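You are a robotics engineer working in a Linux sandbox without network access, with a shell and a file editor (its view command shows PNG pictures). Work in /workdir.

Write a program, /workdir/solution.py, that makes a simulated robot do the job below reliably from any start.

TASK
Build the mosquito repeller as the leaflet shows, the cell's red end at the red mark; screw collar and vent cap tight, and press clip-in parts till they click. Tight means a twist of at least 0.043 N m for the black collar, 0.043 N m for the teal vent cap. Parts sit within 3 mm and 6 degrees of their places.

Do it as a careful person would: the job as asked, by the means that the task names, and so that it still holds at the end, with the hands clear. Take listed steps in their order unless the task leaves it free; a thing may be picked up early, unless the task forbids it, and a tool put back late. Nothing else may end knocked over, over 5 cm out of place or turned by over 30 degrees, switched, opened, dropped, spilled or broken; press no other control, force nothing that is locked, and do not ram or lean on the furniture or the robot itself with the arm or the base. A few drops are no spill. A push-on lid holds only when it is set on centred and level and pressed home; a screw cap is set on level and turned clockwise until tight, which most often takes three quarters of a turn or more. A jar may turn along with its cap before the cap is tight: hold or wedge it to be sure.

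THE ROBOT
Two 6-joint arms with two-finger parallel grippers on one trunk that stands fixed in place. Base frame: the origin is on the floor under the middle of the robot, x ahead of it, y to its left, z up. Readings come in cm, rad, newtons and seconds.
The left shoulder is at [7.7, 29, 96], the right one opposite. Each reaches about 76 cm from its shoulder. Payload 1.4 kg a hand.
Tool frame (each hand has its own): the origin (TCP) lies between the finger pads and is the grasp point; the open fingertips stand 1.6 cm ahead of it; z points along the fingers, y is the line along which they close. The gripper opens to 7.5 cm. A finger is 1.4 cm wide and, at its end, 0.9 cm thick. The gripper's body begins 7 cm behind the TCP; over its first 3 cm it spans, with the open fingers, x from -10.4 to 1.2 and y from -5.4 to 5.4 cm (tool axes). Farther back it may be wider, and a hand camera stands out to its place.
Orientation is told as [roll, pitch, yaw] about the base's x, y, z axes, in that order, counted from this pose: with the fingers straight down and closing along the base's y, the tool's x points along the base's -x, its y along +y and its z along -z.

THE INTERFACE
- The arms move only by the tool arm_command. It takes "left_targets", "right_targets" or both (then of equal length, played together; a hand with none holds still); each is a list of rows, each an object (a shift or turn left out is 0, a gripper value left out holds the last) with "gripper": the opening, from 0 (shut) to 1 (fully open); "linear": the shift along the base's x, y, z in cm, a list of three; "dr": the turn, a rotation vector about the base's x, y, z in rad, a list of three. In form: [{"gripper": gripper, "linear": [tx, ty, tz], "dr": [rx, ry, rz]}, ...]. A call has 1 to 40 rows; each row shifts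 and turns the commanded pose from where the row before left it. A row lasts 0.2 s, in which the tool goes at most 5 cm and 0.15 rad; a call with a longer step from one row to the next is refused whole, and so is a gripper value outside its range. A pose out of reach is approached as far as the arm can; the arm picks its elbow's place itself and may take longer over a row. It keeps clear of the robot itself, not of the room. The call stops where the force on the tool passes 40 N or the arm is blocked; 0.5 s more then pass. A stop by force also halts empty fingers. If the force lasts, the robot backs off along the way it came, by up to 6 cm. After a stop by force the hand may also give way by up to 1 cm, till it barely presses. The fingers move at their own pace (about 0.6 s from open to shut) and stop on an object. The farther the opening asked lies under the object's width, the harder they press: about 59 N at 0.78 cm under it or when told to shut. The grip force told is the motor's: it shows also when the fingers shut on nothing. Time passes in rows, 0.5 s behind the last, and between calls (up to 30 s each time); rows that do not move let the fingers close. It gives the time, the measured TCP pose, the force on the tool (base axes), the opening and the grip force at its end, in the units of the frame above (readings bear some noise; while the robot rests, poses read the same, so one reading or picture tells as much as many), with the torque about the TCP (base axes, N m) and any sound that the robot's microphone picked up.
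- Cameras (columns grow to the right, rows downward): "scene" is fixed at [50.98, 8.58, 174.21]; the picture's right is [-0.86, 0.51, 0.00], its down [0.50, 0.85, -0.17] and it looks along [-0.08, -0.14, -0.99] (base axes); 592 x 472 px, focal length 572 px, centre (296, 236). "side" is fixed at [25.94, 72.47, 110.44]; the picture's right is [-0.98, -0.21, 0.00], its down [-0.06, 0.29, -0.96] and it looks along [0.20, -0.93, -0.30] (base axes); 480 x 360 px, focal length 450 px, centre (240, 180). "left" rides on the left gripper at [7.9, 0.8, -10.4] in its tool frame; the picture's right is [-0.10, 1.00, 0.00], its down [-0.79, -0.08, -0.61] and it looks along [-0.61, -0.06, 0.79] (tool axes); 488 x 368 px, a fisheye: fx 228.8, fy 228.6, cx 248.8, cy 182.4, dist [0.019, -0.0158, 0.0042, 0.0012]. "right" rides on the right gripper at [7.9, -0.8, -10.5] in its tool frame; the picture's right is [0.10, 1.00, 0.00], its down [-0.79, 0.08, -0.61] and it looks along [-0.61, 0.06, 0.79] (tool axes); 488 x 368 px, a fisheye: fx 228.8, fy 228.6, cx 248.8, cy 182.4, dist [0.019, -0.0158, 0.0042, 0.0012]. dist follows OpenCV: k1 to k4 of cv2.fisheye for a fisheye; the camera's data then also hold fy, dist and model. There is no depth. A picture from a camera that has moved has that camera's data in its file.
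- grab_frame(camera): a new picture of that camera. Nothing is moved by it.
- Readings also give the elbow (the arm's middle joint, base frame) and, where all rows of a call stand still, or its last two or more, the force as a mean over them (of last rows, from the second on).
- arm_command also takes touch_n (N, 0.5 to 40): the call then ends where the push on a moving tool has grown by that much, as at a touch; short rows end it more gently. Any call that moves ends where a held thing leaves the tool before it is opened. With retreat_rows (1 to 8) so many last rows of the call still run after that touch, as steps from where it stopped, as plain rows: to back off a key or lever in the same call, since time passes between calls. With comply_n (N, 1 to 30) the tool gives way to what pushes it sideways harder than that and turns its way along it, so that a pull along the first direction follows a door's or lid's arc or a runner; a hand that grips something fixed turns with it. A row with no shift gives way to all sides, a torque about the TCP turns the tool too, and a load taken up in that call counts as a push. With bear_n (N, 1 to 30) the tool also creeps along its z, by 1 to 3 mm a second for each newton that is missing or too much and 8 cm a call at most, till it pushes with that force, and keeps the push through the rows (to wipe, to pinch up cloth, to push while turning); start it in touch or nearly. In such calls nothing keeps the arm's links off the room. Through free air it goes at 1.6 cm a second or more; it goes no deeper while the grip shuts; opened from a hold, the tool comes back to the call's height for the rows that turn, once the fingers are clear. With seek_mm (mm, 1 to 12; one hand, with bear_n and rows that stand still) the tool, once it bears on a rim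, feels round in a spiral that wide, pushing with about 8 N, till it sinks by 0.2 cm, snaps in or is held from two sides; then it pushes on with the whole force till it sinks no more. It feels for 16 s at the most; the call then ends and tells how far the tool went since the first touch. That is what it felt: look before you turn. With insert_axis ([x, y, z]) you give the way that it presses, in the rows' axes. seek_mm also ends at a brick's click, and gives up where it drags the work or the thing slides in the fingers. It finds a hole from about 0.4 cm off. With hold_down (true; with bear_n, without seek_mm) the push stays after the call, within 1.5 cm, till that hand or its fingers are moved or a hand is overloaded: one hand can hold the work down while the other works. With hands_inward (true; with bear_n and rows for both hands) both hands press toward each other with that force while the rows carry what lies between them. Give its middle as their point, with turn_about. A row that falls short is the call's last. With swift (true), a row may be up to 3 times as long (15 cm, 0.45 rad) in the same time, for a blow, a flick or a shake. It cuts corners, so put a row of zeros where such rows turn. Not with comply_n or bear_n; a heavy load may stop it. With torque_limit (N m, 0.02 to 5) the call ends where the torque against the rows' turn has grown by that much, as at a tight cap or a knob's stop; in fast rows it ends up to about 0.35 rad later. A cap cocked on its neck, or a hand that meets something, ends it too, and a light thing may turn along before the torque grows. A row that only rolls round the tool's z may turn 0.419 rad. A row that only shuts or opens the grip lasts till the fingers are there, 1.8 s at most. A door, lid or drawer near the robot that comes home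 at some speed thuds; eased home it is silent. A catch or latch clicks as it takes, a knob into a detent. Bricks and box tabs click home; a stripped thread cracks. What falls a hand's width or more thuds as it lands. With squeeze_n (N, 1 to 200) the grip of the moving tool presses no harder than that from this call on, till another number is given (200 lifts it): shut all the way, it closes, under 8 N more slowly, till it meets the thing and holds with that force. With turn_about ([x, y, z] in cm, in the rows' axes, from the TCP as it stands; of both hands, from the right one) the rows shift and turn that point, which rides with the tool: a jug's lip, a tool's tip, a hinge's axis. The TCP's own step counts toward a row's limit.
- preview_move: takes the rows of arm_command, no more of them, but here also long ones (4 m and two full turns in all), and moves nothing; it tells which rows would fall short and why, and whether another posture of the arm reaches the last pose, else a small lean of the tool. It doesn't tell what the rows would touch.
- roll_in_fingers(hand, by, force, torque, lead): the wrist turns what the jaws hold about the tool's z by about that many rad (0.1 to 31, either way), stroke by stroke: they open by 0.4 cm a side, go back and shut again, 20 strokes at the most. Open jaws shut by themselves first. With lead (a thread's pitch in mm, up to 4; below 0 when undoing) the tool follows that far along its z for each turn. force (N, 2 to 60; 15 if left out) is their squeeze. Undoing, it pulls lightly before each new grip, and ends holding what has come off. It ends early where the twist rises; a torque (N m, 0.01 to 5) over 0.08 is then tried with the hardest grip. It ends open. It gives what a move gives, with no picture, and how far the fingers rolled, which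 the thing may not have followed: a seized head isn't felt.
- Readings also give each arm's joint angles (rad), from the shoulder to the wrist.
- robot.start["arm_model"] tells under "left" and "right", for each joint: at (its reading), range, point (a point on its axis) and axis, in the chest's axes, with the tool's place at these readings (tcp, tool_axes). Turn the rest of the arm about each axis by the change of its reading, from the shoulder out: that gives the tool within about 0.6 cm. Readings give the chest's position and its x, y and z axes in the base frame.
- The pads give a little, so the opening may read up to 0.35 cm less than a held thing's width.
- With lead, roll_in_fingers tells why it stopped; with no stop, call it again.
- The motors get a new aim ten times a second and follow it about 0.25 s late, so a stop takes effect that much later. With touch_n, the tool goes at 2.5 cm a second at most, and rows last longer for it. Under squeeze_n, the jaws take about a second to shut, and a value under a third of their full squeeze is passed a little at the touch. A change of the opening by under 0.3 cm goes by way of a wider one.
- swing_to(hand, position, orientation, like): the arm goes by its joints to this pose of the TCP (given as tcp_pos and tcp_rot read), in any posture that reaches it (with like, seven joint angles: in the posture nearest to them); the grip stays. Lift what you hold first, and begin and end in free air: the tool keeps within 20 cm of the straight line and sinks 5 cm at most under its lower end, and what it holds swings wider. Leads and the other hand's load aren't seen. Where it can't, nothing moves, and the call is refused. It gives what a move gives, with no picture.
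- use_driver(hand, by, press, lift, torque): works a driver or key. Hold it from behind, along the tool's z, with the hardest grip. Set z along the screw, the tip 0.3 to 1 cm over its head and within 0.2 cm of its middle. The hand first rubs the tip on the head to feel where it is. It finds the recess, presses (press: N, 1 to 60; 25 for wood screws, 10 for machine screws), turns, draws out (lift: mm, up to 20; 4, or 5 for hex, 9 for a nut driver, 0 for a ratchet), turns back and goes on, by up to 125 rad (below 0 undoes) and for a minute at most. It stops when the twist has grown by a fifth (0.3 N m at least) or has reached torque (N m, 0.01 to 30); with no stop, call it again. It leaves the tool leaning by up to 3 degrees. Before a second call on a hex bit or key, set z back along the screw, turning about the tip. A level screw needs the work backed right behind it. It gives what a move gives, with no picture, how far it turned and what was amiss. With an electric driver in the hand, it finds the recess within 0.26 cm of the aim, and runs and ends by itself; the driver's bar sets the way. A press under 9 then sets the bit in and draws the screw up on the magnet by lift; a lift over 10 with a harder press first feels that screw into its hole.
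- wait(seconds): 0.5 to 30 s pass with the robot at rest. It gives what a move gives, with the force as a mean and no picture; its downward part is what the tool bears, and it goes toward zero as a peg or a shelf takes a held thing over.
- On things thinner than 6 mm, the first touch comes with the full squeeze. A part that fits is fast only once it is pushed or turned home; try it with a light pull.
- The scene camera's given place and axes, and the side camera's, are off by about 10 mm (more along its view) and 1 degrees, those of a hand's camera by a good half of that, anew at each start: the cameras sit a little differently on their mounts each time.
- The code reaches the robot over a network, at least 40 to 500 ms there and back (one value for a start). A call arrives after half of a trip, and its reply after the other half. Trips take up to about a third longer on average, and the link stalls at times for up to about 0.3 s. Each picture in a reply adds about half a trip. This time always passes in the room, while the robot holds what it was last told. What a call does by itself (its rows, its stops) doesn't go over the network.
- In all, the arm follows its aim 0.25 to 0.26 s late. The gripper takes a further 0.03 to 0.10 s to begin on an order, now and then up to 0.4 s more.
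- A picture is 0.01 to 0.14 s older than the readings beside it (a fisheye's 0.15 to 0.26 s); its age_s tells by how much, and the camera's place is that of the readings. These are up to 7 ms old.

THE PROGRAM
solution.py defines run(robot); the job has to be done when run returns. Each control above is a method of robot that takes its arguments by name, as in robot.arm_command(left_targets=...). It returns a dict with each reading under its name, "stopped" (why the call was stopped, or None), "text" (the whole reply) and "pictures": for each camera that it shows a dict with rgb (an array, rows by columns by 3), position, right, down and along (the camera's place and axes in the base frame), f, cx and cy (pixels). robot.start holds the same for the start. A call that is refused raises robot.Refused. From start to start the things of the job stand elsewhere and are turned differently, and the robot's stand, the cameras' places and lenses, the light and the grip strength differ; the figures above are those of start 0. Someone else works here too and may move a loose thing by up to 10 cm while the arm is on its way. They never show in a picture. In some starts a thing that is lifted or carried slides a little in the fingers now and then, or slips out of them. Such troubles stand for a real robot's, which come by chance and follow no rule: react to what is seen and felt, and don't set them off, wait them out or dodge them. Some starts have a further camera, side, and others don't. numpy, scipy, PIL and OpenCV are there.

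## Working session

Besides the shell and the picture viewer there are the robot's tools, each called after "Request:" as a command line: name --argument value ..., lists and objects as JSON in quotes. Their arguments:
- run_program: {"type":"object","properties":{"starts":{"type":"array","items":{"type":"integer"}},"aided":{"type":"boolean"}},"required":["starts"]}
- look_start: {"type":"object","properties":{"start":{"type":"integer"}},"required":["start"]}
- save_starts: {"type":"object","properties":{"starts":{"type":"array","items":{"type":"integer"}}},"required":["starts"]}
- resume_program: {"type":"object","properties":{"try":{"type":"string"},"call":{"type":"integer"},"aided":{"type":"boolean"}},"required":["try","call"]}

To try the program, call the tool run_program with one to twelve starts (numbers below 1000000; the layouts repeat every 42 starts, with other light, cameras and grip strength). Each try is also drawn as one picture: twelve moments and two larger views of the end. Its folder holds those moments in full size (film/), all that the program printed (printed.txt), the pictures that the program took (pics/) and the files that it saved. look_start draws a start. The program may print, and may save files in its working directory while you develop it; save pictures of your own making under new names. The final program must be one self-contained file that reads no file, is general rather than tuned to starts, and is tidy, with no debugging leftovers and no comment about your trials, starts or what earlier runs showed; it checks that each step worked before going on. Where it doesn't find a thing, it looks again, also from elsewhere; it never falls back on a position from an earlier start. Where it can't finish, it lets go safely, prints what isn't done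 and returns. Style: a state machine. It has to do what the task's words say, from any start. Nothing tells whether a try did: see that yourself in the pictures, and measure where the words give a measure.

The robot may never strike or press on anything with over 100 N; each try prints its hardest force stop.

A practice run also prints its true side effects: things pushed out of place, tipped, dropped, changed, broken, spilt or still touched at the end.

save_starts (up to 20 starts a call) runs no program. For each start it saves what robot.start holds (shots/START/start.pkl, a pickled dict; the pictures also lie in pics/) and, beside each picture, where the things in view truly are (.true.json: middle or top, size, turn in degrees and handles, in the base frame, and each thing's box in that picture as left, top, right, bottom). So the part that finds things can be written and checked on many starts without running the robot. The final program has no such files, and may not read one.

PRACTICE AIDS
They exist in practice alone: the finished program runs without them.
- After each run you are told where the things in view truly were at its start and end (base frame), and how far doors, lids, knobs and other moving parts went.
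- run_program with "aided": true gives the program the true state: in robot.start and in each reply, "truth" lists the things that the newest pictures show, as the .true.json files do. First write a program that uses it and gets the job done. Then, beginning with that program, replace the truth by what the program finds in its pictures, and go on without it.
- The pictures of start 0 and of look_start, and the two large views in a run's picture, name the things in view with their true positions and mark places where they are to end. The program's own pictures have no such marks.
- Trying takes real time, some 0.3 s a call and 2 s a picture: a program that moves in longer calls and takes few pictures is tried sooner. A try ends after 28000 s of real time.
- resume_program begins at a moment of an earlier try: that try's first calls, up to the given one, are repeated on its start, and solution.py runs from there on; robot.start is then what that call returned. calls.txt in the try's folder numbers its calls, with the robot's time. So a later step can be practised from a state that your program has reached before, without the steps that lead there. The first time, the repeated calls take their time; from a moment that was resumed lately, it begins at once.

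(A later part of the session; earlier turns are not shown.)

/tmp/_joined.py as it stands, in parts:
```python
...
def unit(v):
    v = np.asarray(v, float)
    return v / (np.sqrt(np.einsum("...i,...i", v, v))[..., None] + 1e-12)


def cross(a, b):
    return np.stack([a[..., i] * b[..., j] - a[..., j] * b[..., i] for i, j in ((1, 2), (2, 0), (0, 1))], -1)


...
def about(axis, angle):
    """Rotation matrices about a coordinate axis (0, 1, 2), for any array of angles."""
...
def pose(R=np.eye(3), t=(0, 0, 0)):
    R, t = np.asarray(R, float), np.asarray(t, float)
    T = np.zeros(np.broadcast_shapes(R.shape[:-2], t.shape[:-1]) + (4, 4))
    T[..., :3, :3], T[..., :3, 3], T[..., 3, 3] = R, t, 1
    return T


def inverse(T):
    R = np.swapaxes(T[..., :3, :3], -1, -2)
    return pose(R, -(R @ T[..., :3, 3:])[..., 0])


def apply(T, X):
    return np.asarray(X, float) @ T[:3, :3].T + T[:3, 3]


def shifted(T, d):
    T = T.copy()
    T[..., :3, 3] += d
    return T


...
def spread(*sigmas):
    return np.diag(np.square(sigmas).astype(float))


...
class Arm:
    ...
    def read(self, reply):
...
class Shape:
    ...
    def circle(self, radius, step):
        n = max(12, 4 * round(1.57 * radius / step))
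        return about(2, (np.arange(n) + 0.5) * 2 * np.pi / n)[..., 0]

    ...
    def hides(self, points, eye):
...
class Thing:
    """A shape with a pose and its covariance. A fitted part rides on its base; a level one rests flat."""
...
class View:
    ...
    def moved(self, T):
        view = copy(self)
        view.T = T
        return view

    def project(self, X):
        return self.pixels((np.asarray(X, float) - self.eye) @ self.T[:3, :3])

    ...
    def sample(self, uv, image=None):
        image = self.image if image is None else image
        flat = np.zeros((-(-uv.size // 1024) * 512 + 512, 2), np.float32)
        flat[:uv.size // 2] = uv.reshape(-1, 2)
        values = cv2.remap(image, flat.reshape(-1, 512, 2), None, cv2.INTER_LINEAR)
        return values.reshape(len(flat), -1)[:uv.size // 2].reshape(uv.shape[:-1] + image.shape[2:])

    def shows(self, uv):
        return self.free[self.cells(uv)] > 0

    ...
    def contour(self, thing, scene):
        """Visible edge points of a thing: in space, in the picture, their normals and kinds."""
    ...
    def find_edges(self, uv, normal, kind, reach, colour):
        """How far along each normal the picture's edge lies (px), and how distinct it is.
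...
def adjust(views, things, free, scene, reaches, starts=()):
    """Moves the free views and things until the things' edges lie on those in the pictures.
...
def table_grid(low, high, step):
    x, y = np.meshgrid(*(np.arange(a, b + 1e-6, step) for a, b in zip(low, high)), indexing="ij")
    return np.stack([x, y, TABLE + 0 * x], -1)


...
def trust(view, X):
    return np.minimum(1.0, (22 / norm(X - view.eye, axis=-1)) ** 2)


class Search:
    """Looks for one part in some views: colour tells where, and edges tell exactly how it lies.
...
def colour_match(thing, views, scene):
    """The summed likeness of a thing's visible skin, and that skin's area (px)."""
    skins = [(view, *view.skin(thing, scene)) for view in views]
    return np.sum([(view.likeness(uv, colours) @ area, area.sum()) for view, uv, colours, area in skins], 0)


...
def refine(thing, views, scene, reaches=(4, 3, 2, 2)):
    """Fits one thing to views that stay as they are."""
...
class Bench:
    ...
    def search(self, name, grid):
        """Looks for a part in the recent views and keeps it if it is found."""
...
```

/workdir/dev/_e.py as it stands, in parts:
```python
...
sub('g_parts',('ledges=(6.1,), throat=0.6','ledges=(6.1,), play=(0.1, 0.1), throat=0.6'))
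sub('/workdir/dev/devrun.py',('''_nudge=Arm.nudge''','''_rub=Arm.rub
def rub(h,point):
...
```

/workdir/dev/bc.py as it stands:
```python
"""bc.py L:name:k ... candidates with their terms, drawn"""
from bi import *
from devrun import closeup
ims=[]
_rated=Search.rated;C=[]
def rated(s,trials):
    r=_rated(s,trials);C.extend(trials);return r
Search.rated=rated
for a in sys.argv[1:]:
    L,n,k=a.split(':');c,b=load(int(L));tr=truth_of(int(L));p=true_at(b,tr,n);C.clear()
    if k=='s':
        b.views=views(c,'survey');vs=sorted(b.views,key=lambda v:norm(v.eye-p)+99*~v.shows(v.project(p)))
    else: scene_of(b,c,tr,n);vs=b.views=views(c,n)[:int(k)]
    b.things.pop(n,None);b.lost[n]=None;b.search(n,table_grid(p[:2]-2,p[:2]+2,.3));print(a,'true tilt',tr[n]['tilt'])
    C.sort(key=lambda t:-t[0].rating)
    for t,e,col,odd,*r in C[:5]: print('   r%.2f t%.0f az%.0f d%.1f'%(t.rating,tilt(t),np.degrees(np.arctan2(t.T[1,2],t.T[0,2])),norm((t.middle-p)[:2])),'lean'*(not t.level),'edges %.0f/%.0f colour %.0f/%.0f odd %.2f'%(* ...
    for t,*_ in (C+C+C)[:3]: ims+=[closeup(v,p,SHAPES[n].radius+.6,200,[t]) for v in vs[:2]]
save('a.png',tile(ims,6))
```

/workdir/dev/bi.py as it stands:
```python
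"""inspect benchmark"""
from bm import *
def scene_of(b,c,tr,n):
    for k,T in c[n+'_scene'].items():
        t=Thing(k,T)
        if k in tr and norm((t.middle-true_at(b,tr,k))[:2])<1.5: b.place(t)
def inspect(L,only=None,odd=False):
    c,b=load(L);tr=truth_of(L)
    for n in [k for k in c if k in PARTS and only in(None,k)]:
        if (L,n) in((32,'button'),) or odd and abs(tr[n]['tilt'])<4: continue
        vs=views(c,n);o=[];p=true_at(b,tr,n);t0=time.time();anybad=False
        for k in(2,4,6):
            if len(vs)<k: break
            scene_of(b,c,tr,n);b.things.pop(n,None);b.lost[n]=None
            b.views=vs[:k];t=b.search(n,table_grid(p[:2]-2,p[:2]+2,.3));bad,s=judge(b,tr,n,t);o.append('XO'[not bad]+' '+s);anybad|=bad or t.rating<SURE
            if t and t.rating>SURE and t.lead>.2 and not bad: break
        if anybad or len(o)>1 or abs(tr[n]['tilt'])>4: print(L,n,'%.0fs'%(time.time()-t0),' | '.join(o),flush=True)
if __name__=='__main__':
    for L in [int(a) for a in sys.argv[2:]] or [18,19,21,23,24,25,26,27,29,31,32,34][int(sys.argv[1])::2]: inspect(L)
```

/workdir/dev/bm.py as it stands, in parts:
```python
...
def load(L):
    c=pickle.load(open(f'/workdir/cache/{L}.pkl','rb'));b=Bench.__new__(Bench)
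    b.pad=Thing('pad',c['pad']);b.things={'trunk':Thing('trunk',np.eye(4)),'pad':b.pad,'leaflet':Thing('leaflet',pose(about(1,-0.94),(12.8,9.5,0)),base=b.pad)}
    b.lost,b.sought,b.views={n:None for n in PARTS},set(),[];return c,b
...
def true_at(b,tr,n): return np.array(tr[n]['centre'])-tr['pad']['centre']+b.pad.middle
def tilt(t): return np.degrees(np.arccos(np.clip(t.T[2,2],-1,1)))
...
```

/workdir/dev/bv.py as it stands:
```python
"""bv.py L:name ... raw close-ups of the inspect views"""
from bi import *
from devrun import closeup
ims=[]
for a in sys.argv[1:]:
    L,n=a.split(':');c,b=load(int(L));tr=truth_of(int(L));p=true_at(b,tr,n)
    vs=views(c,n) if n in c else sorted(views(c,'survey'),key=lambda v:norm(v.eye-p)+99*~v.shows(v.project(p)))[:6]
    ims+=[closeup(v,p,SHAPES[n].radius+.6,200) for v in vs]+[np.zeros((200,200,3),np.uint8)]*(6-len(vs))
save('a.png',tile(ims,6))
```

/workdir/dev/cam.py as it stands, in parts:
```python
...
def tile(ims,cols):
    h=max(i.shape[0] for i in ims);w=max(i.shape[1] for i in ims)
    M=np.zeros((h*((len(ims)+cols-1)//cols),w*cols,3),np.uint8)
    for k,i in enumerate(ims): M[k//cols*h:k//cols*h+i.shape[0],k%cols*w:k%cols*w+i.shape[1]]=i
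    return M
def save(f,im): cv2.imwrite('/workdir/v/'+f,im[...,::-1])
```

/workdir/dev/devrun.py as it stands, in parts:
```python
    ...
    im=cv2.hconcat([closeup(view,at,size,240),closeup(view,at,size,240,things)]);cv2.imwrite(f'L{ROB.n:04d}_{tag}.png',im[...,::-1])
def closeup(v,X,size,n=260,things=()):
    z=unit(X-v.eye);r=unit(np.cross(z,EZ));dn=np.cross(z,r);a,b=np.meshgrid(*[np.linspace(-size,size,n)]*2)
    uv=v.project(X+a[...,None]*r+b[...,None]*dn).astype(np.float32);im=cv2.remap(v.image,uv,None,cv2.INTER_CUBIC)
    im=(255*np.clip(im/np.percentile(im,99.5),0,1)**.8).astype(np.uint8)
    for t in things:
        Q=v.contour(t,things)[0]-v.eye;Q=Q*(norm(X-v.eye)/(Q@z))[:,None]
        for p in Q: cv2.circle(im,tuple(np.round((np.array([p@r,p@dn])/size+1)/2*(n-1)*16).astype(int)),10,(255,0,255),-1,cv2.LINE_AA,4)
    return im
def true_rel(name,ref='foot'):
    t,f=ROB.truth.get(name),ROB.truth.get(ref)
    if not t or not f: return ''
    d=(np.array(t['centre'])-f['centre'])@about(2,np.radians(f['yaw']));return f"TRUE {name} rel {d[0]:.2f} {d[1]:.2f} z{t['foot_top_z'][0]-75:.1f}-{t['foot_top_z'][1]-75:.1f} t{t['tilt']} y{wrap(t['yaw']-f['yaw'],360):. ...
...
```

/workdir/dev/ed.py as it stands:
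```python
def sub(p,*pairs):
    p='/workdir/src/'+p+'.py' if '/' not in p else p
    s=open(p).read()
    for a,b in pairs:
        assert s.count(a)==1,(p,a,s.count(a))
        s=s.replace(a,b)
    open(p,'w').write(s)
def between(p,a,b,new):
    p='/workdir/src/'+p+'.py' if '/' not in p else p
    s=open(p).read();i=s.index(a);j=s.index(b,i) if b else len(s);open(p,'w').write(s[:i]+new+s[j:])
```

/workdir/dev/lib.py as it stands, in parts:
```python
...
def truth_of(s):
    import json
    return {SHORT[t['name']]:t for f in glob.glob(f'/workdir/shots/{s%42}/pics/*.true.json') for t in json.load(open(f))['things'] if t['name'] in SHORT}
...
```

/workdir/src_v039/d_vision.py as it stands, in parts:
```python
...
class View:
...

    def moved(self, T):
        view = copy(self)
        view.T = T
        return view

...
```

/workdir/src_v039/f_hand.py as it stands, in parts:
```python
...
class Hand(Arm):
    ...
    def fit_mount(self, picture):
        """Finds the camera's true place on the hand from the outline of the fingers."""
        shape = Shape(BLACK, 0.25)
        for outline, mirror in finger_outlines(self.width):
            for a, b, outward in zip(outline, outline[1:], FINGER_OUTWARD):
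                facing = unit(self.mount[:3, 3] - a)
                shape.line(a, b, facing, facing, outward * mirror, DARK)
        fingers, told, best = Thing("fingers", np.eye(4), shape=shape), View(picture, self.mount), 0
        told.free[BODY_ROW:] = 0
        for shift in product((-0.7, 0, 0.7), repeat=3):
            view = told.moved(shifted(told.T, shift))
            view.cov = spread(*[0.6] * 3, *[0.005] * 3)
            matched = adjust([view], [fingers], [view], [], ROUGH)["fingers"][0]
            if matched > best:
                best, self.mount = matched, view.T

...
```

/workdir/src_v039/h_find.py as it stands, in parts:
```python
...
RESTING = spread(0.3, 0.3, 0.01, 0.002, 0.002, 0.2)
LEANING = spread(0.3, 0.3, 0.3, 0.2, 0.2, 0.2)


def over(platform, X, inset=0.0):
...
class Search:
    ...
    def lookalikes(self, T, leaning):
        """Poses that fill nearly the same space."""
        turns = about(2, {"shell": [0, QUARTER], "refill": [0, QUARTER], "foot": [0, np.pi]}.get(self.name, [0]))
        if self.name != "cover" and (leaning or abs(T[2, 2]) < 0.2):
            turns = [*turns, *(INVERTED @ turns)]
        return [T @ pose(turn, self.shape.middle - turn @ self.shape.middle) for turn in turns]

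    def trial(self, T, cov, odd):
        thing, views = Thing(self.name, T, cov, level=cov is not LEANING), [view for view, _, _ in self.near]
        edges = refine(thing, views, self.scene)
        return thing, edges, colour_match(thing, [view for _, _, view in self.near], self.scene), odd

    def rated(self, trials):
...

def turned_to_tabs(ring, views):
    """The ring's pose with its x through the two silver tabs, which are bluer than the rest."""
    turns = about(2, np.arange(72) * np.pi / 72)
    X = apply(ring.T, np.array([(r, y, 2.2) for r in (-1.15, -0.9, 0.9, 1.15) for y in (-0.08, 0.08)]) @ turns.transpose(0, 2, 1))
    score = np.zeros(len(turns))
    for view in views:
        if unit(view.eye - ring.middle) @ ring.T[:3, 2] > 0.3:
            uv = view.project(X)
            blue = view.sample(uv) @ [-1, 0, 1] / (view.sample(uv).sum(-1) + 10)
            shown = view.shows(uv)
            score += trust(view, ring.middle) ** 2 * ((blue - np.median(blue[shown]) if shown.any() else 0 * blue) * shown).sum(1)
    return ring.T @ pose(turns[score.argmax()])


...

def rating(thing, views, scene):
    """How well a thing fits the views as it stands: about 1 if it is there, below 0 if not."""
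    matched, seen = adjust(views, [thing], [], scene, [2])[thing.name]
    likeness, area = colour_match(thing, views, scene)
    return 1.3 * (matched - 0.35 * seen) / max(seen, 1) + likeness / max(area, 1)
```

View /workdir/v/a.png

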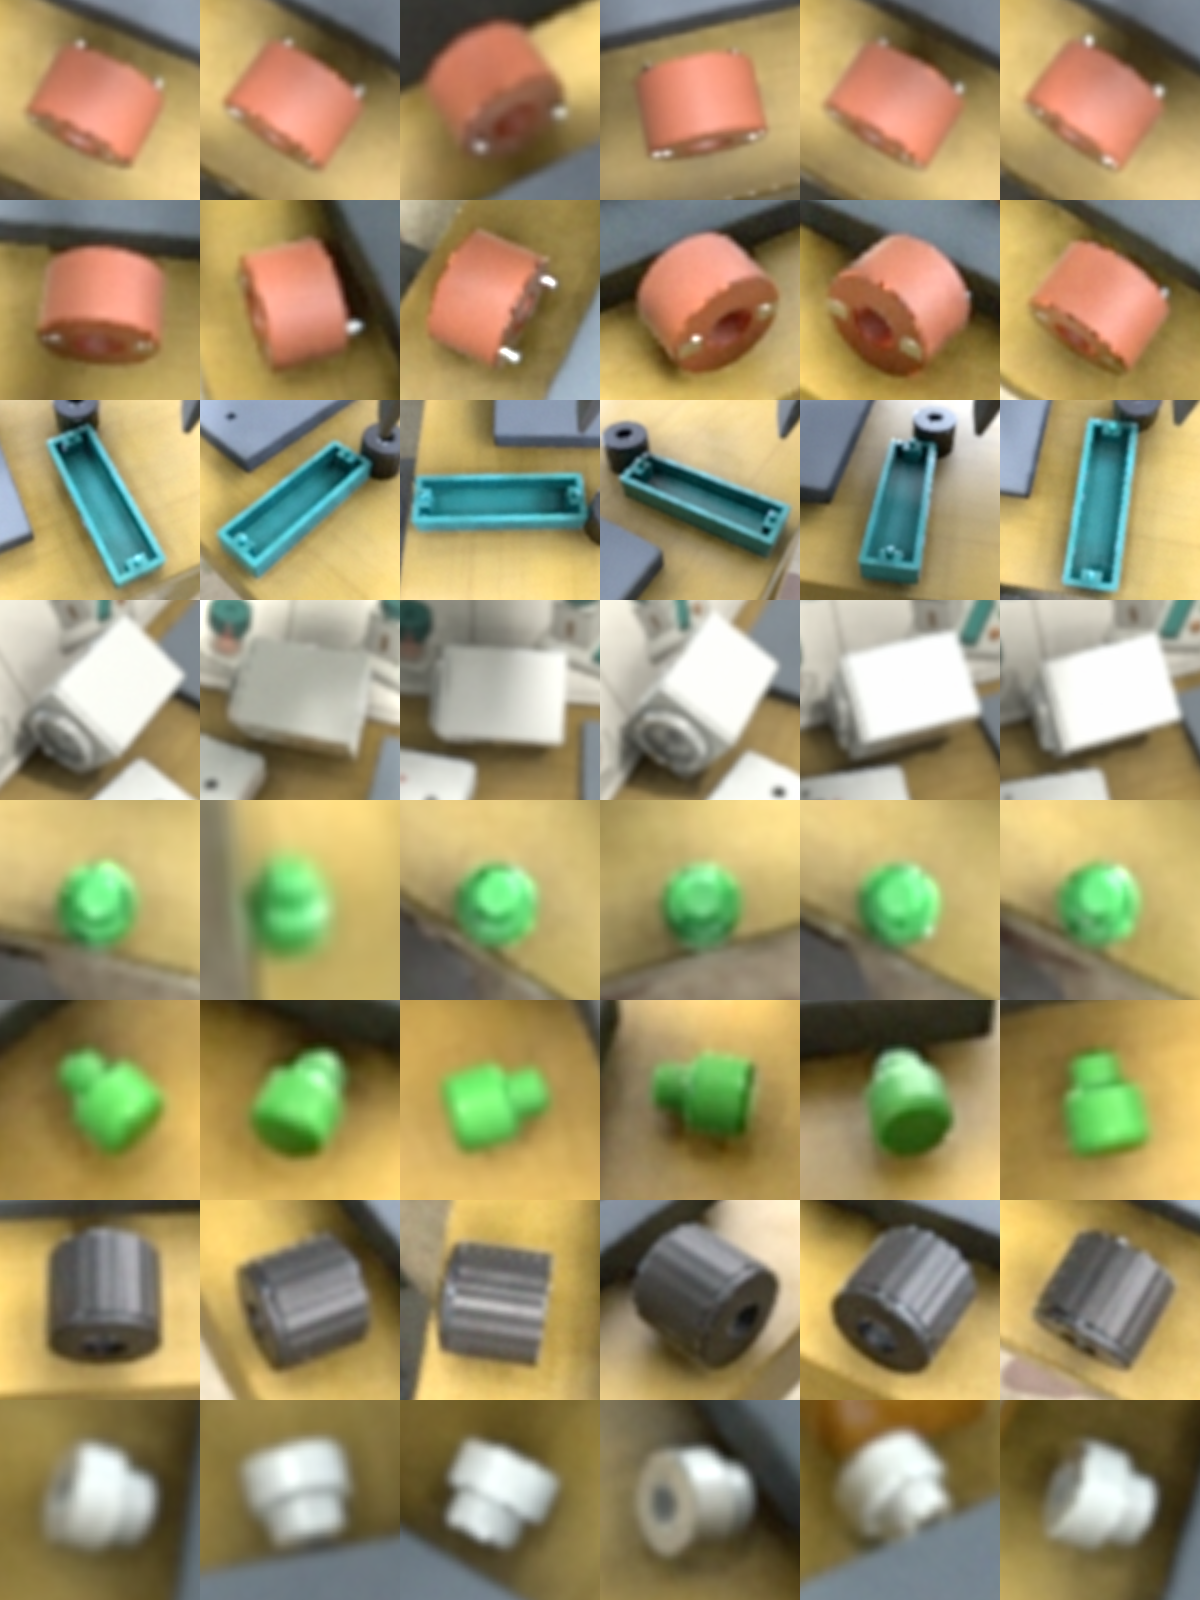

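```bash
cd /workdir/dev; export OMP_NUM_THREADS=1; python3 - <<'E'
s=open('devrun.py').read();a=s.index('def closeup');b=s.index('def true_rel')
open('lib.py','a').write(s[a:b])
for f in('bc.py','bv.py'):
    t=open(f).read().replace('from devrun import closeup\n','');open(f,'w').write(t)
E
python3 bc.py 24:cover:2 25:shell:2 31:lens:2 32:lens:4 21:collar:2 26:ring:2 5:collar:s
```

```text
24:cover:2 true tilt 180
   r0.60 t2 az50 d0.1 lean edges 104/156 colour 3652/6705 odd 0.12
   r0.56 t0 az114 d0.1  edges 60/156 colour 3685/6793 odd 0.00
   r0.51 t26 az91 d0.2  edges 68/158 colour 3542/6565 odd 0.06
   r0.47 t180 az-53 d0.1  edges 163/343 colour 2922/5385 odd 0.12
25:shell:2 true tilt 90
   r0.16 t90 az95 d0.3  edges 92/337 colour 561/1894 odd 0.06
   r0.13 t90 az3 d1.0  edges 58/314 colour 650/1462 odd 0.06
   r0.12 t90 az95 d0.3  edges 83/328 colour 528/1899 odd 0.06
   r0.09 t90 az-82 d0.2  edges 66/286 colour 488/1632 odd 0.06
   r0.08 t90 az-82 d0.2  edges 64/285 colour 466/1677 odd 0.06
31:lens:2 true tilt 180
   r0.57 t66 az-55 d0.3  edges 44/90 colour 172/385 odd 0.06
   r0.57 t180 az94 d0.1  edges 51/78 colour 131/239 odd 0.12
   r0.49 t0 az144 d0.2  edges 29/66 colour 157/294 odd 0.00
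32:lens:4 true tilt 90
   r0.53 t66 az173 d0.1  edges 74/178 colour 700/1361 odd 0.06
   r0.36 t90 az-168 d0.1  edges 55/177 colour 637/1257 odd 0.06
   r0.32 t90 az32 d0.2  edges 56/175 colour 568/1244 odd 0.06
   r0.25 t180 az11 d0.2  edges 65/187 colour 505/1096 odd 0.12
21:collar:2 true tilt 90
   r0.82 t90 az177 d0.1  edges 117/184 colour 1018/1864 odd 0.06
   r0.76 t90 az-2 d0.1  edges 124/209 colour 941/1728 odd 0.06
26:ring:2 true tilt 90
   r0.60 t90 az1 d0.5  edges 108/211 colour 800/1748 odd 0.06
   r0.53 t90 az1 d0.5 lean edges 106/210 colour 800/1770 odd 0.12
   r0.41 t83 az1 d0.3 lean edges 76/203 colour 850/1688 odd 0.12
   r0.30 t98 az-179 d0.2 lean edges 56/193 colour 822/1644 odd 0.12
   r0.28 t74 az-1 d0.1 lean edges 47/157 colour 799/1633 odd 0.12
5:collar:s true tilt 90
   r0.67 t90 az-87 d0.1  edges 219/297 colour 405/948 odd 0.06
   r0.67 t90 az93 d0.1  edges 218/297 colour 406/948 odd 0.06
   r0.59 t88 az93 d0.1 lean edges 223/294 colour 414/965 odd 0.12
   r0.59 t92 az-87 d0.1 lean edges 222/294 colour 413/962 odd 0.12
   r0.50 t0 az46 d0.3  edges 189/386 colour 348/1005 odd 0.00
```

View /workdir/v/a.png

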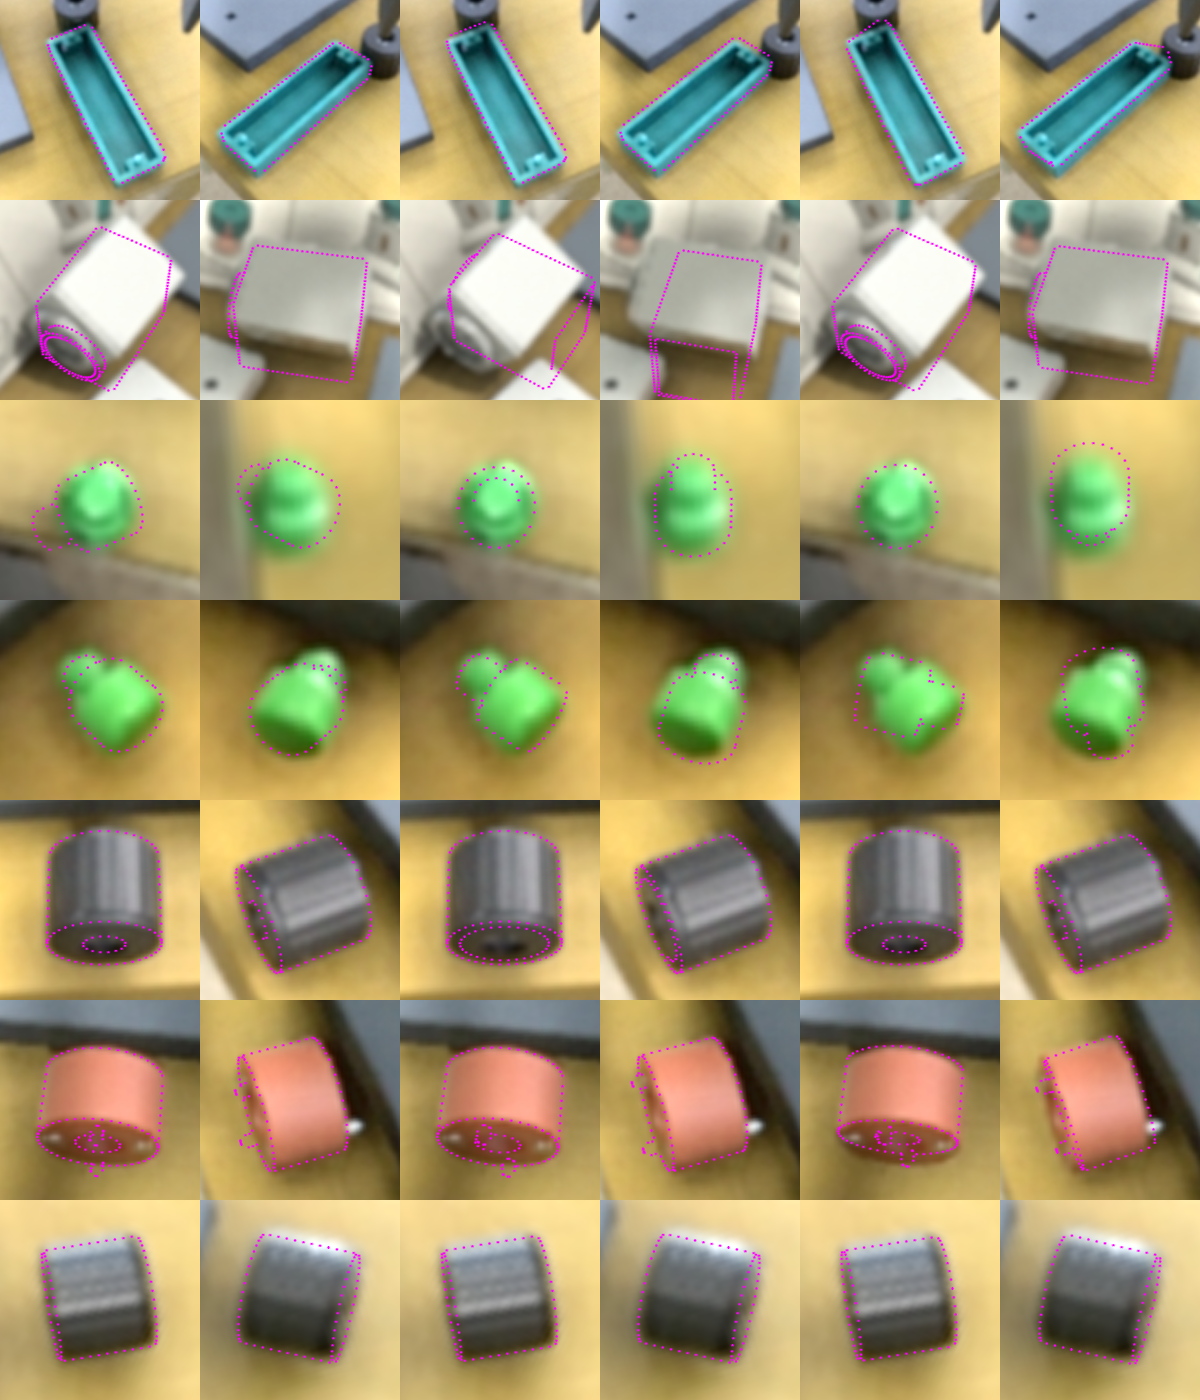

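```bash
cd /workdir/dev; export OMP_NUM_THREADS=1; cp -r ../src ../src_v041; cat > _e.py <<'E'
from ed import *
sub('h_find',
('''        if self.name != "cover" and (leaning or abs(T[2, 2]) < 0.2):
            turns = [*turns, *(INVERTED @ turns)]
        return [T @ pose(turn, self.shape.middle - turn @ self.shape.middle) for turn in turns]
''','''        if self.name != "cover" and (leaning or abs(T[2, 2]) < 0.2):
            turns = [*turns, *(INVERTED @ turns)]
        centre = np.mean(self.shape.hulls[0], 0)
        return [T @ pose(turn, centre - turn @ centre) for turn in turns]
'''),
('''        thing, views = Thing(self.name, T, cov, level=cov is not LEANING), [view for view, _, _ in self.near]
        edges = refine(thing, views, self.scene)
        return thing, edges, colour_match(thing, [view for _, _, view in self.near], self.scene), odd
''','''        thing = Thing(self.name, T, cov, level=cov is not LEANING)
        views = [view.moved(view.T, VIEW_SLACK) for view, _, _ in self.near]
        if self.name == "ring":
            adjust(views, [thing], [thing], self.scene, (4, 3))
            (thing.T, pins), thing.cov = turned_to_silver(thing, views), cov
            odd -= 0.3 * pins
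        edges = adjust(views, [thing], [thing, *views], self.scene, (4, 3, 2, 2))[self.name]
        return thing, edges, colour_match(thing, [near[2].moved(view.T) for near, view in zip(self.near, views)], self.scene), odd
'''),
('LEANING = spread(0.3, 0.3, 0.3, 0.2, 0.2, 0.2)\n','LEANING = spread(0.3, 0.3, 0.3, 0.2, 0.2, 0.2)\nVIEW_SLACK = spread(*[0.015] * 3, *[0.0001] * 3)\n'))
between('h_find','def turned_to_tabs','def rating','''def turned_to_silver(ring, views):
    """The ring's pose with its x through the silver tabs and pins, and how clearly the pins show there as bright specks."""
    turns = about(2, np.arange(72) * np.pi / 72)
    tabs = np.array([(r, y, 2.2) for r in (-1.15, -0.9, 0.9, 1.15) for y in (-0.08, 0.08)]) @ turns.transpose(0, 2, 1)
    pins = np.array([(r, 0, z) for r in (-1, 1) for z in (0.05, 0.2)]) @ turns.transpose(0, 2, 1)
    tab_score, pin_score = np.zeros((2, len(turns)))
    for view in views:
        eye, weight = apply(inverse(ring.T), view.eye), trust(view, ring.middle) ** 2 / len(views)
        if unit(eye)[2] > 0.3:
            uv = view.project(apply(ring.T, tabs))
            blue, shown = view.sample(uv) @ [-1, 0, 1] / (view.sample(uv).sum(-1) + 10), view.shows(uv)
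            tab_score += weight * ((blue - np.median(blue[shown]) if shown.any() else 0 * blue) * shown).sum(1)
        if unit(eye)[2] < 0.7:
            uv, light = view.project(apply(ring.T, pins)), np.log(view.image[..., 2] + 12)
            specks = cv2.dilate(cv2.morphologyEx(light, cv2.MORPH_TOPHAT, np.ones((7, 7))), np.ones((3, 3)))
            shown = view.shows(uv) & ~ring.shape.hides((pins + 0.25 * unit(eye)).reshape(-1, 3), eye).reshape(uv.shape[:2])
            pin_score += weight * ((np.minimum(view.sample(uv, specks), 0.8) - 0.15) * shown).sum(1)
    k = (tab_score + 0.3 * pin_score).argmax()
    return ring.T @ pose(turns[k]), pin_score[k]


''')
sub('d_vision',('''    def moved(self, T):
        view = copy(self)
        view.T = T
''','''    def moved(self, T, cov=None):
        view = copy(self)
        view.T, view.cov = T, self.cov if cov is None else cov
'''))
sub('f_hand',('''            view = told.moved(shifted(told.T, shift))
            view.cov = spread(*[0.6] * 3, *[0.005] * 3)
''','''            view = told.moved(shifted(told.T, shift), spread(*[0.6] * 3, *[0.005] * 3))
'''))
E
python3 _e.py; grep -n "refine(\|turned_to_tabs" ../src/*.py; python3 bc.py 24:cover:2 25:shell:2 31:lens:2 32:lens:4 19:ring:2 26:ring:2 9:ring:s
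```

```text
24:cover:2 true tilt 180
   r0.67 t0 az10 d0.2  edges 87/156 colour 3694/6799 odd 0.00
   r0.61 t2 az47 d0.1 lean edges 105/156 colour 3650/6702 odd 0.12
   r0.55 t26 az91 d0.1  edges 79/158 colour 3528/6533 odd 0.06
   r0.54 t180 az-79 d0.1  edges 182/343 colour 2918/5374 odd 0.12
25:shell:2 true tilt 90
   r0.15 t90 az95 d0.3  edges 93/337 colour 575/1903 odd 0.06
   r0.11 t90 az3 d1.0  edges 59/314 colour 646/1457 odd 0.06
   r0.11 t90 az95 d0.3  edges 84/328 colour 527/1899 odd 0.06
   r0.10 t90 az-84 d0.4  edges 75/290 colour 471/1690 odd 0.06
   r0.08 t90 az-84 d0.4  edges 73/289 colour 448/1728 odd 0.06
31:lens:2 true tilt 180
   r0.63 t180 az99 d0.1  edges 55/78 colour 131/239 odd 0.12
   r0.58 t66 az-55 d0.3  edges 45/90 colour 172/385 odd 0.06
   r0.51 t0 az135 d0.2  edges 30/66 colour 158/294 odd 0.00
32:lens:4 true tilt 90
   r0.54 t66 az173 d0.1  edges 75/178 colour 700/1361 odd 0.06
   r0.33 t90 az32 d0.2  edges 57/176 colour 570/1245 odd 0.06
   r0.27 t180 az-2 d0.2  edges 67/187 colour 522/1103 odd 0.12
   r0.11 t90 az-157 d0.4  edges 43/177 colour 408/1252 odd 0.06
19:ring:2 true tilt 90
   r1.25 t88 az178 d0.1 lean edges 77/99 colour 731/1381 odd -0.21
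   r1.25 t90 az178 d0.0  edges 77/107 colour 746/1388 odd -0.24
   r1.14 t88 az179 d0.1 lean edges 80/102 colour 733/1375 odd -0.08
   r0.89 t90 az-1 d0.5  edges 66/83 colour 727/1347 odd 0.07
   r0.87 t95 az-1 d0.6 lean edges 67/80 colour 732/1355 odd 0.13
26:ring:2 true tilt 90
   r0.85 t90 az-179 d0.1  edges 114/206 colour 815/1608 odd -0.13
   r0.80 t90 az-179 d0.1 lean edges 115/209 colour 822/1621 odd -0.07
   r0.66 t90 az1 d0.5  edges 108/206 colour 813/1716 odd 0.02
   r0.64 t90 az1 d0.5 lean edges 114/215 colour 795/1746 odd 0.05
   r0.59 t76 az-0 d0.2 lean edges 47/156 colour 823/1633 odd -0.17
9:ring:s true tilt 33
   r0.49 t90 az-37 d0.3  edges 156/435 colour 610/1170 odd 0.03
   r0.44 t94 az-37 d0.3 lean edges 168/452 colour 609/1212 odd 0.09
   r0.42 t125 az150 d0.2 lean edges 170/439 colour 620/1208 odd 0.13
   r0.42 t90 az142 d0.2  edges 145/429 colour 573/1114 odd 0.04
   r0.38 t52 az-28 d0.2 lean edges 164/457 colour 575/1117 odd 0.10
```

View /workdir/v/a.png

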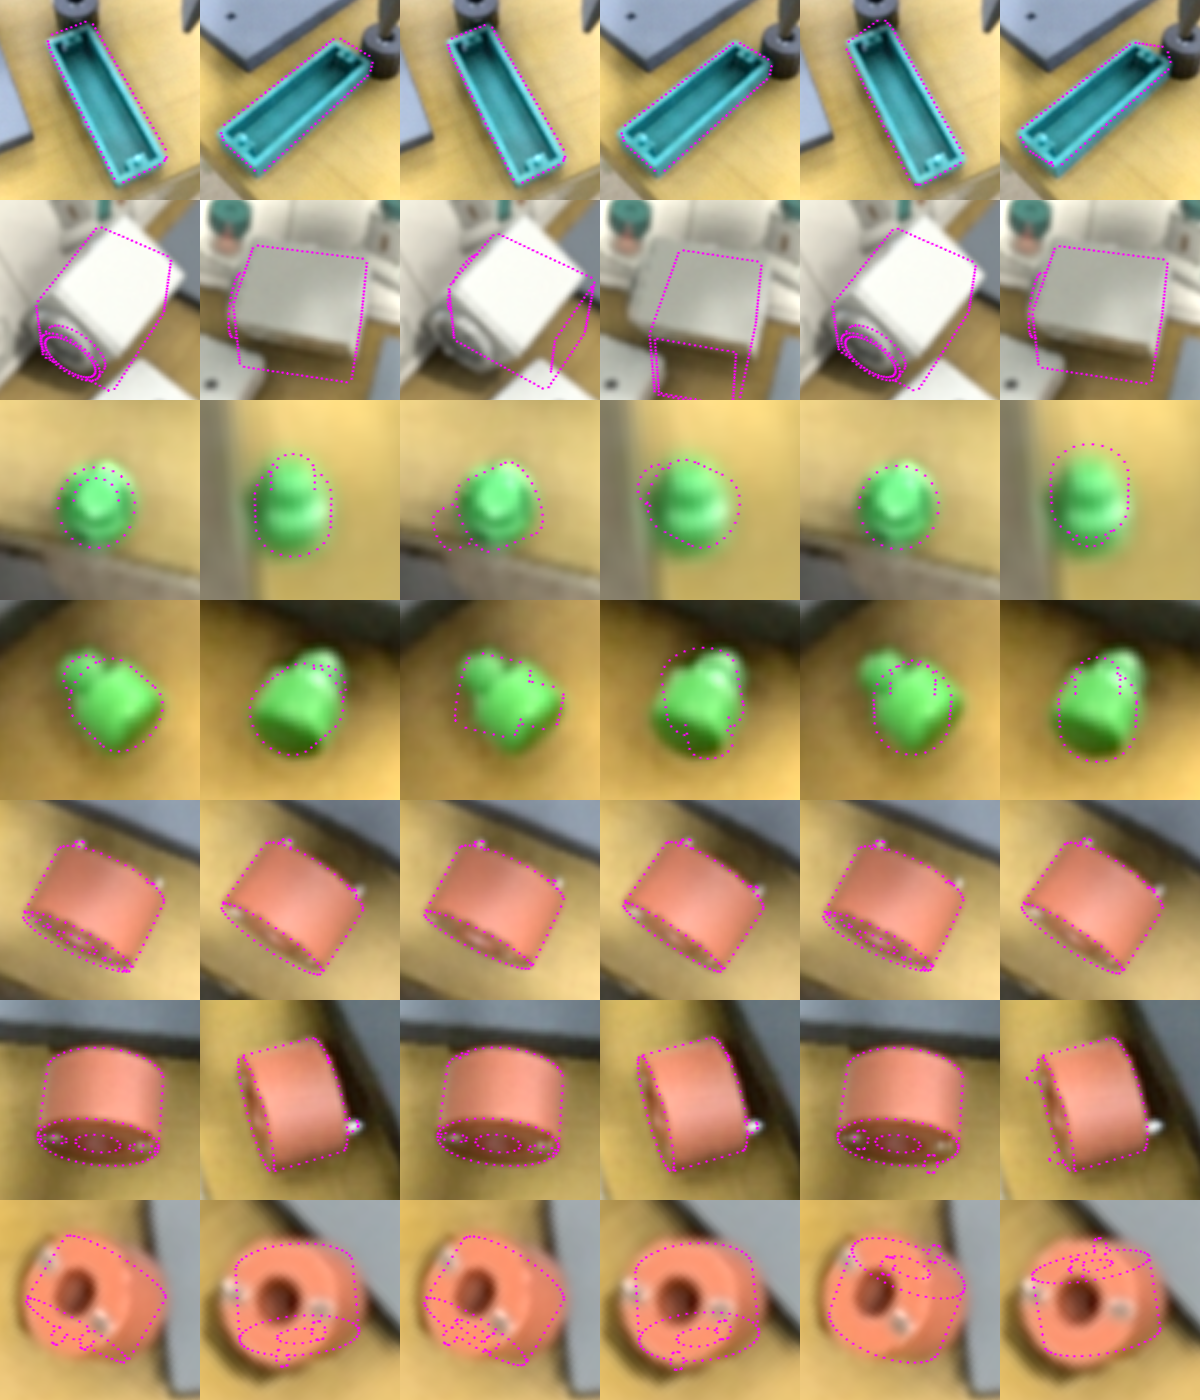

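```bash
cd /workdir/dev; export OMP_NUM_THREADS=1; cat > bd.py <<'E'
"""bd.py L:name:k:tilt : best candidate with about that tilt, big, with matches"""
from bi import *
ims=[]
_rated=Search.rated;C=[]
def rated(s,trials):
    r=_rated(s,trials);C.extend(trials);return r
Search.rated=rated
for a in sys.argv[1:]:
    L,n,k,want=a.split(':');c,b=load(int(L));tr=truth_of(int(L));p=true_at(b,tr,n);C.clear();print(tr[n])
    scene_of(b,c,tr,n);vs=b.views=views(c,n)[:int(k)]
    b.things.pop(n,None);b.lost[n]=None;b.search(n,table_grid(p[:2]-2,p[:2]+2,.3))
    t=max((t[0] for t in C if abs(tilt(t[0])-int(want))<10),key=lambda t:t.rating)
    for v in vs[:3]:
        s=t.shape.radius+.4;X,uv,nn,kind=v.contour(t,b.scene);off,w=v.find_edges(uv,nn,kind,2,t.shape.colour)
        im=closeup(v,t.middle,s,400);z=unit(t.middle-v.eye);r=unit(np.cross(z,EZ));dn=np.cross(z,r);Q=X-v.eye;Q=Q*(norm(t.middle-v.eye)/(Q@z))[:,None]
        for q,g in zip(Q,w*np.exp(-off**2)): cv2.circle(im,tuple(np.round((np.array([q@r,q@dn])/s+1)/2*399*16).astype(int)),24,(255,0,255) if g>.4 else (255,0,0),-1,cv2.LINE_AA,4)
        ims+=[im]
save('a.png',tile(ims,3))
E
python3 bd.py 24:cover:4:180 25:shell:6:90
```

```text
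{'name': 'teal cell cover', 'centre': [33.0, -25.9, 75.9], 'size': [2.7, 8.8, 1.9], 'yaw': -88.0, 'tilt': 180, 'foot_top_z': [75.0, 76.9], 'box': [43, 123, 78, 171]}
{'name': 'white heater shell', 'centre': [59.4, 12.1, 78.7], 'size': [5.6, 5.0, 7.4], 'yaw': 180.0, 'tilt': 90, 'foot_top_z': [75.0, 82.4], 'box': [225, 231, 267, 266]}
```

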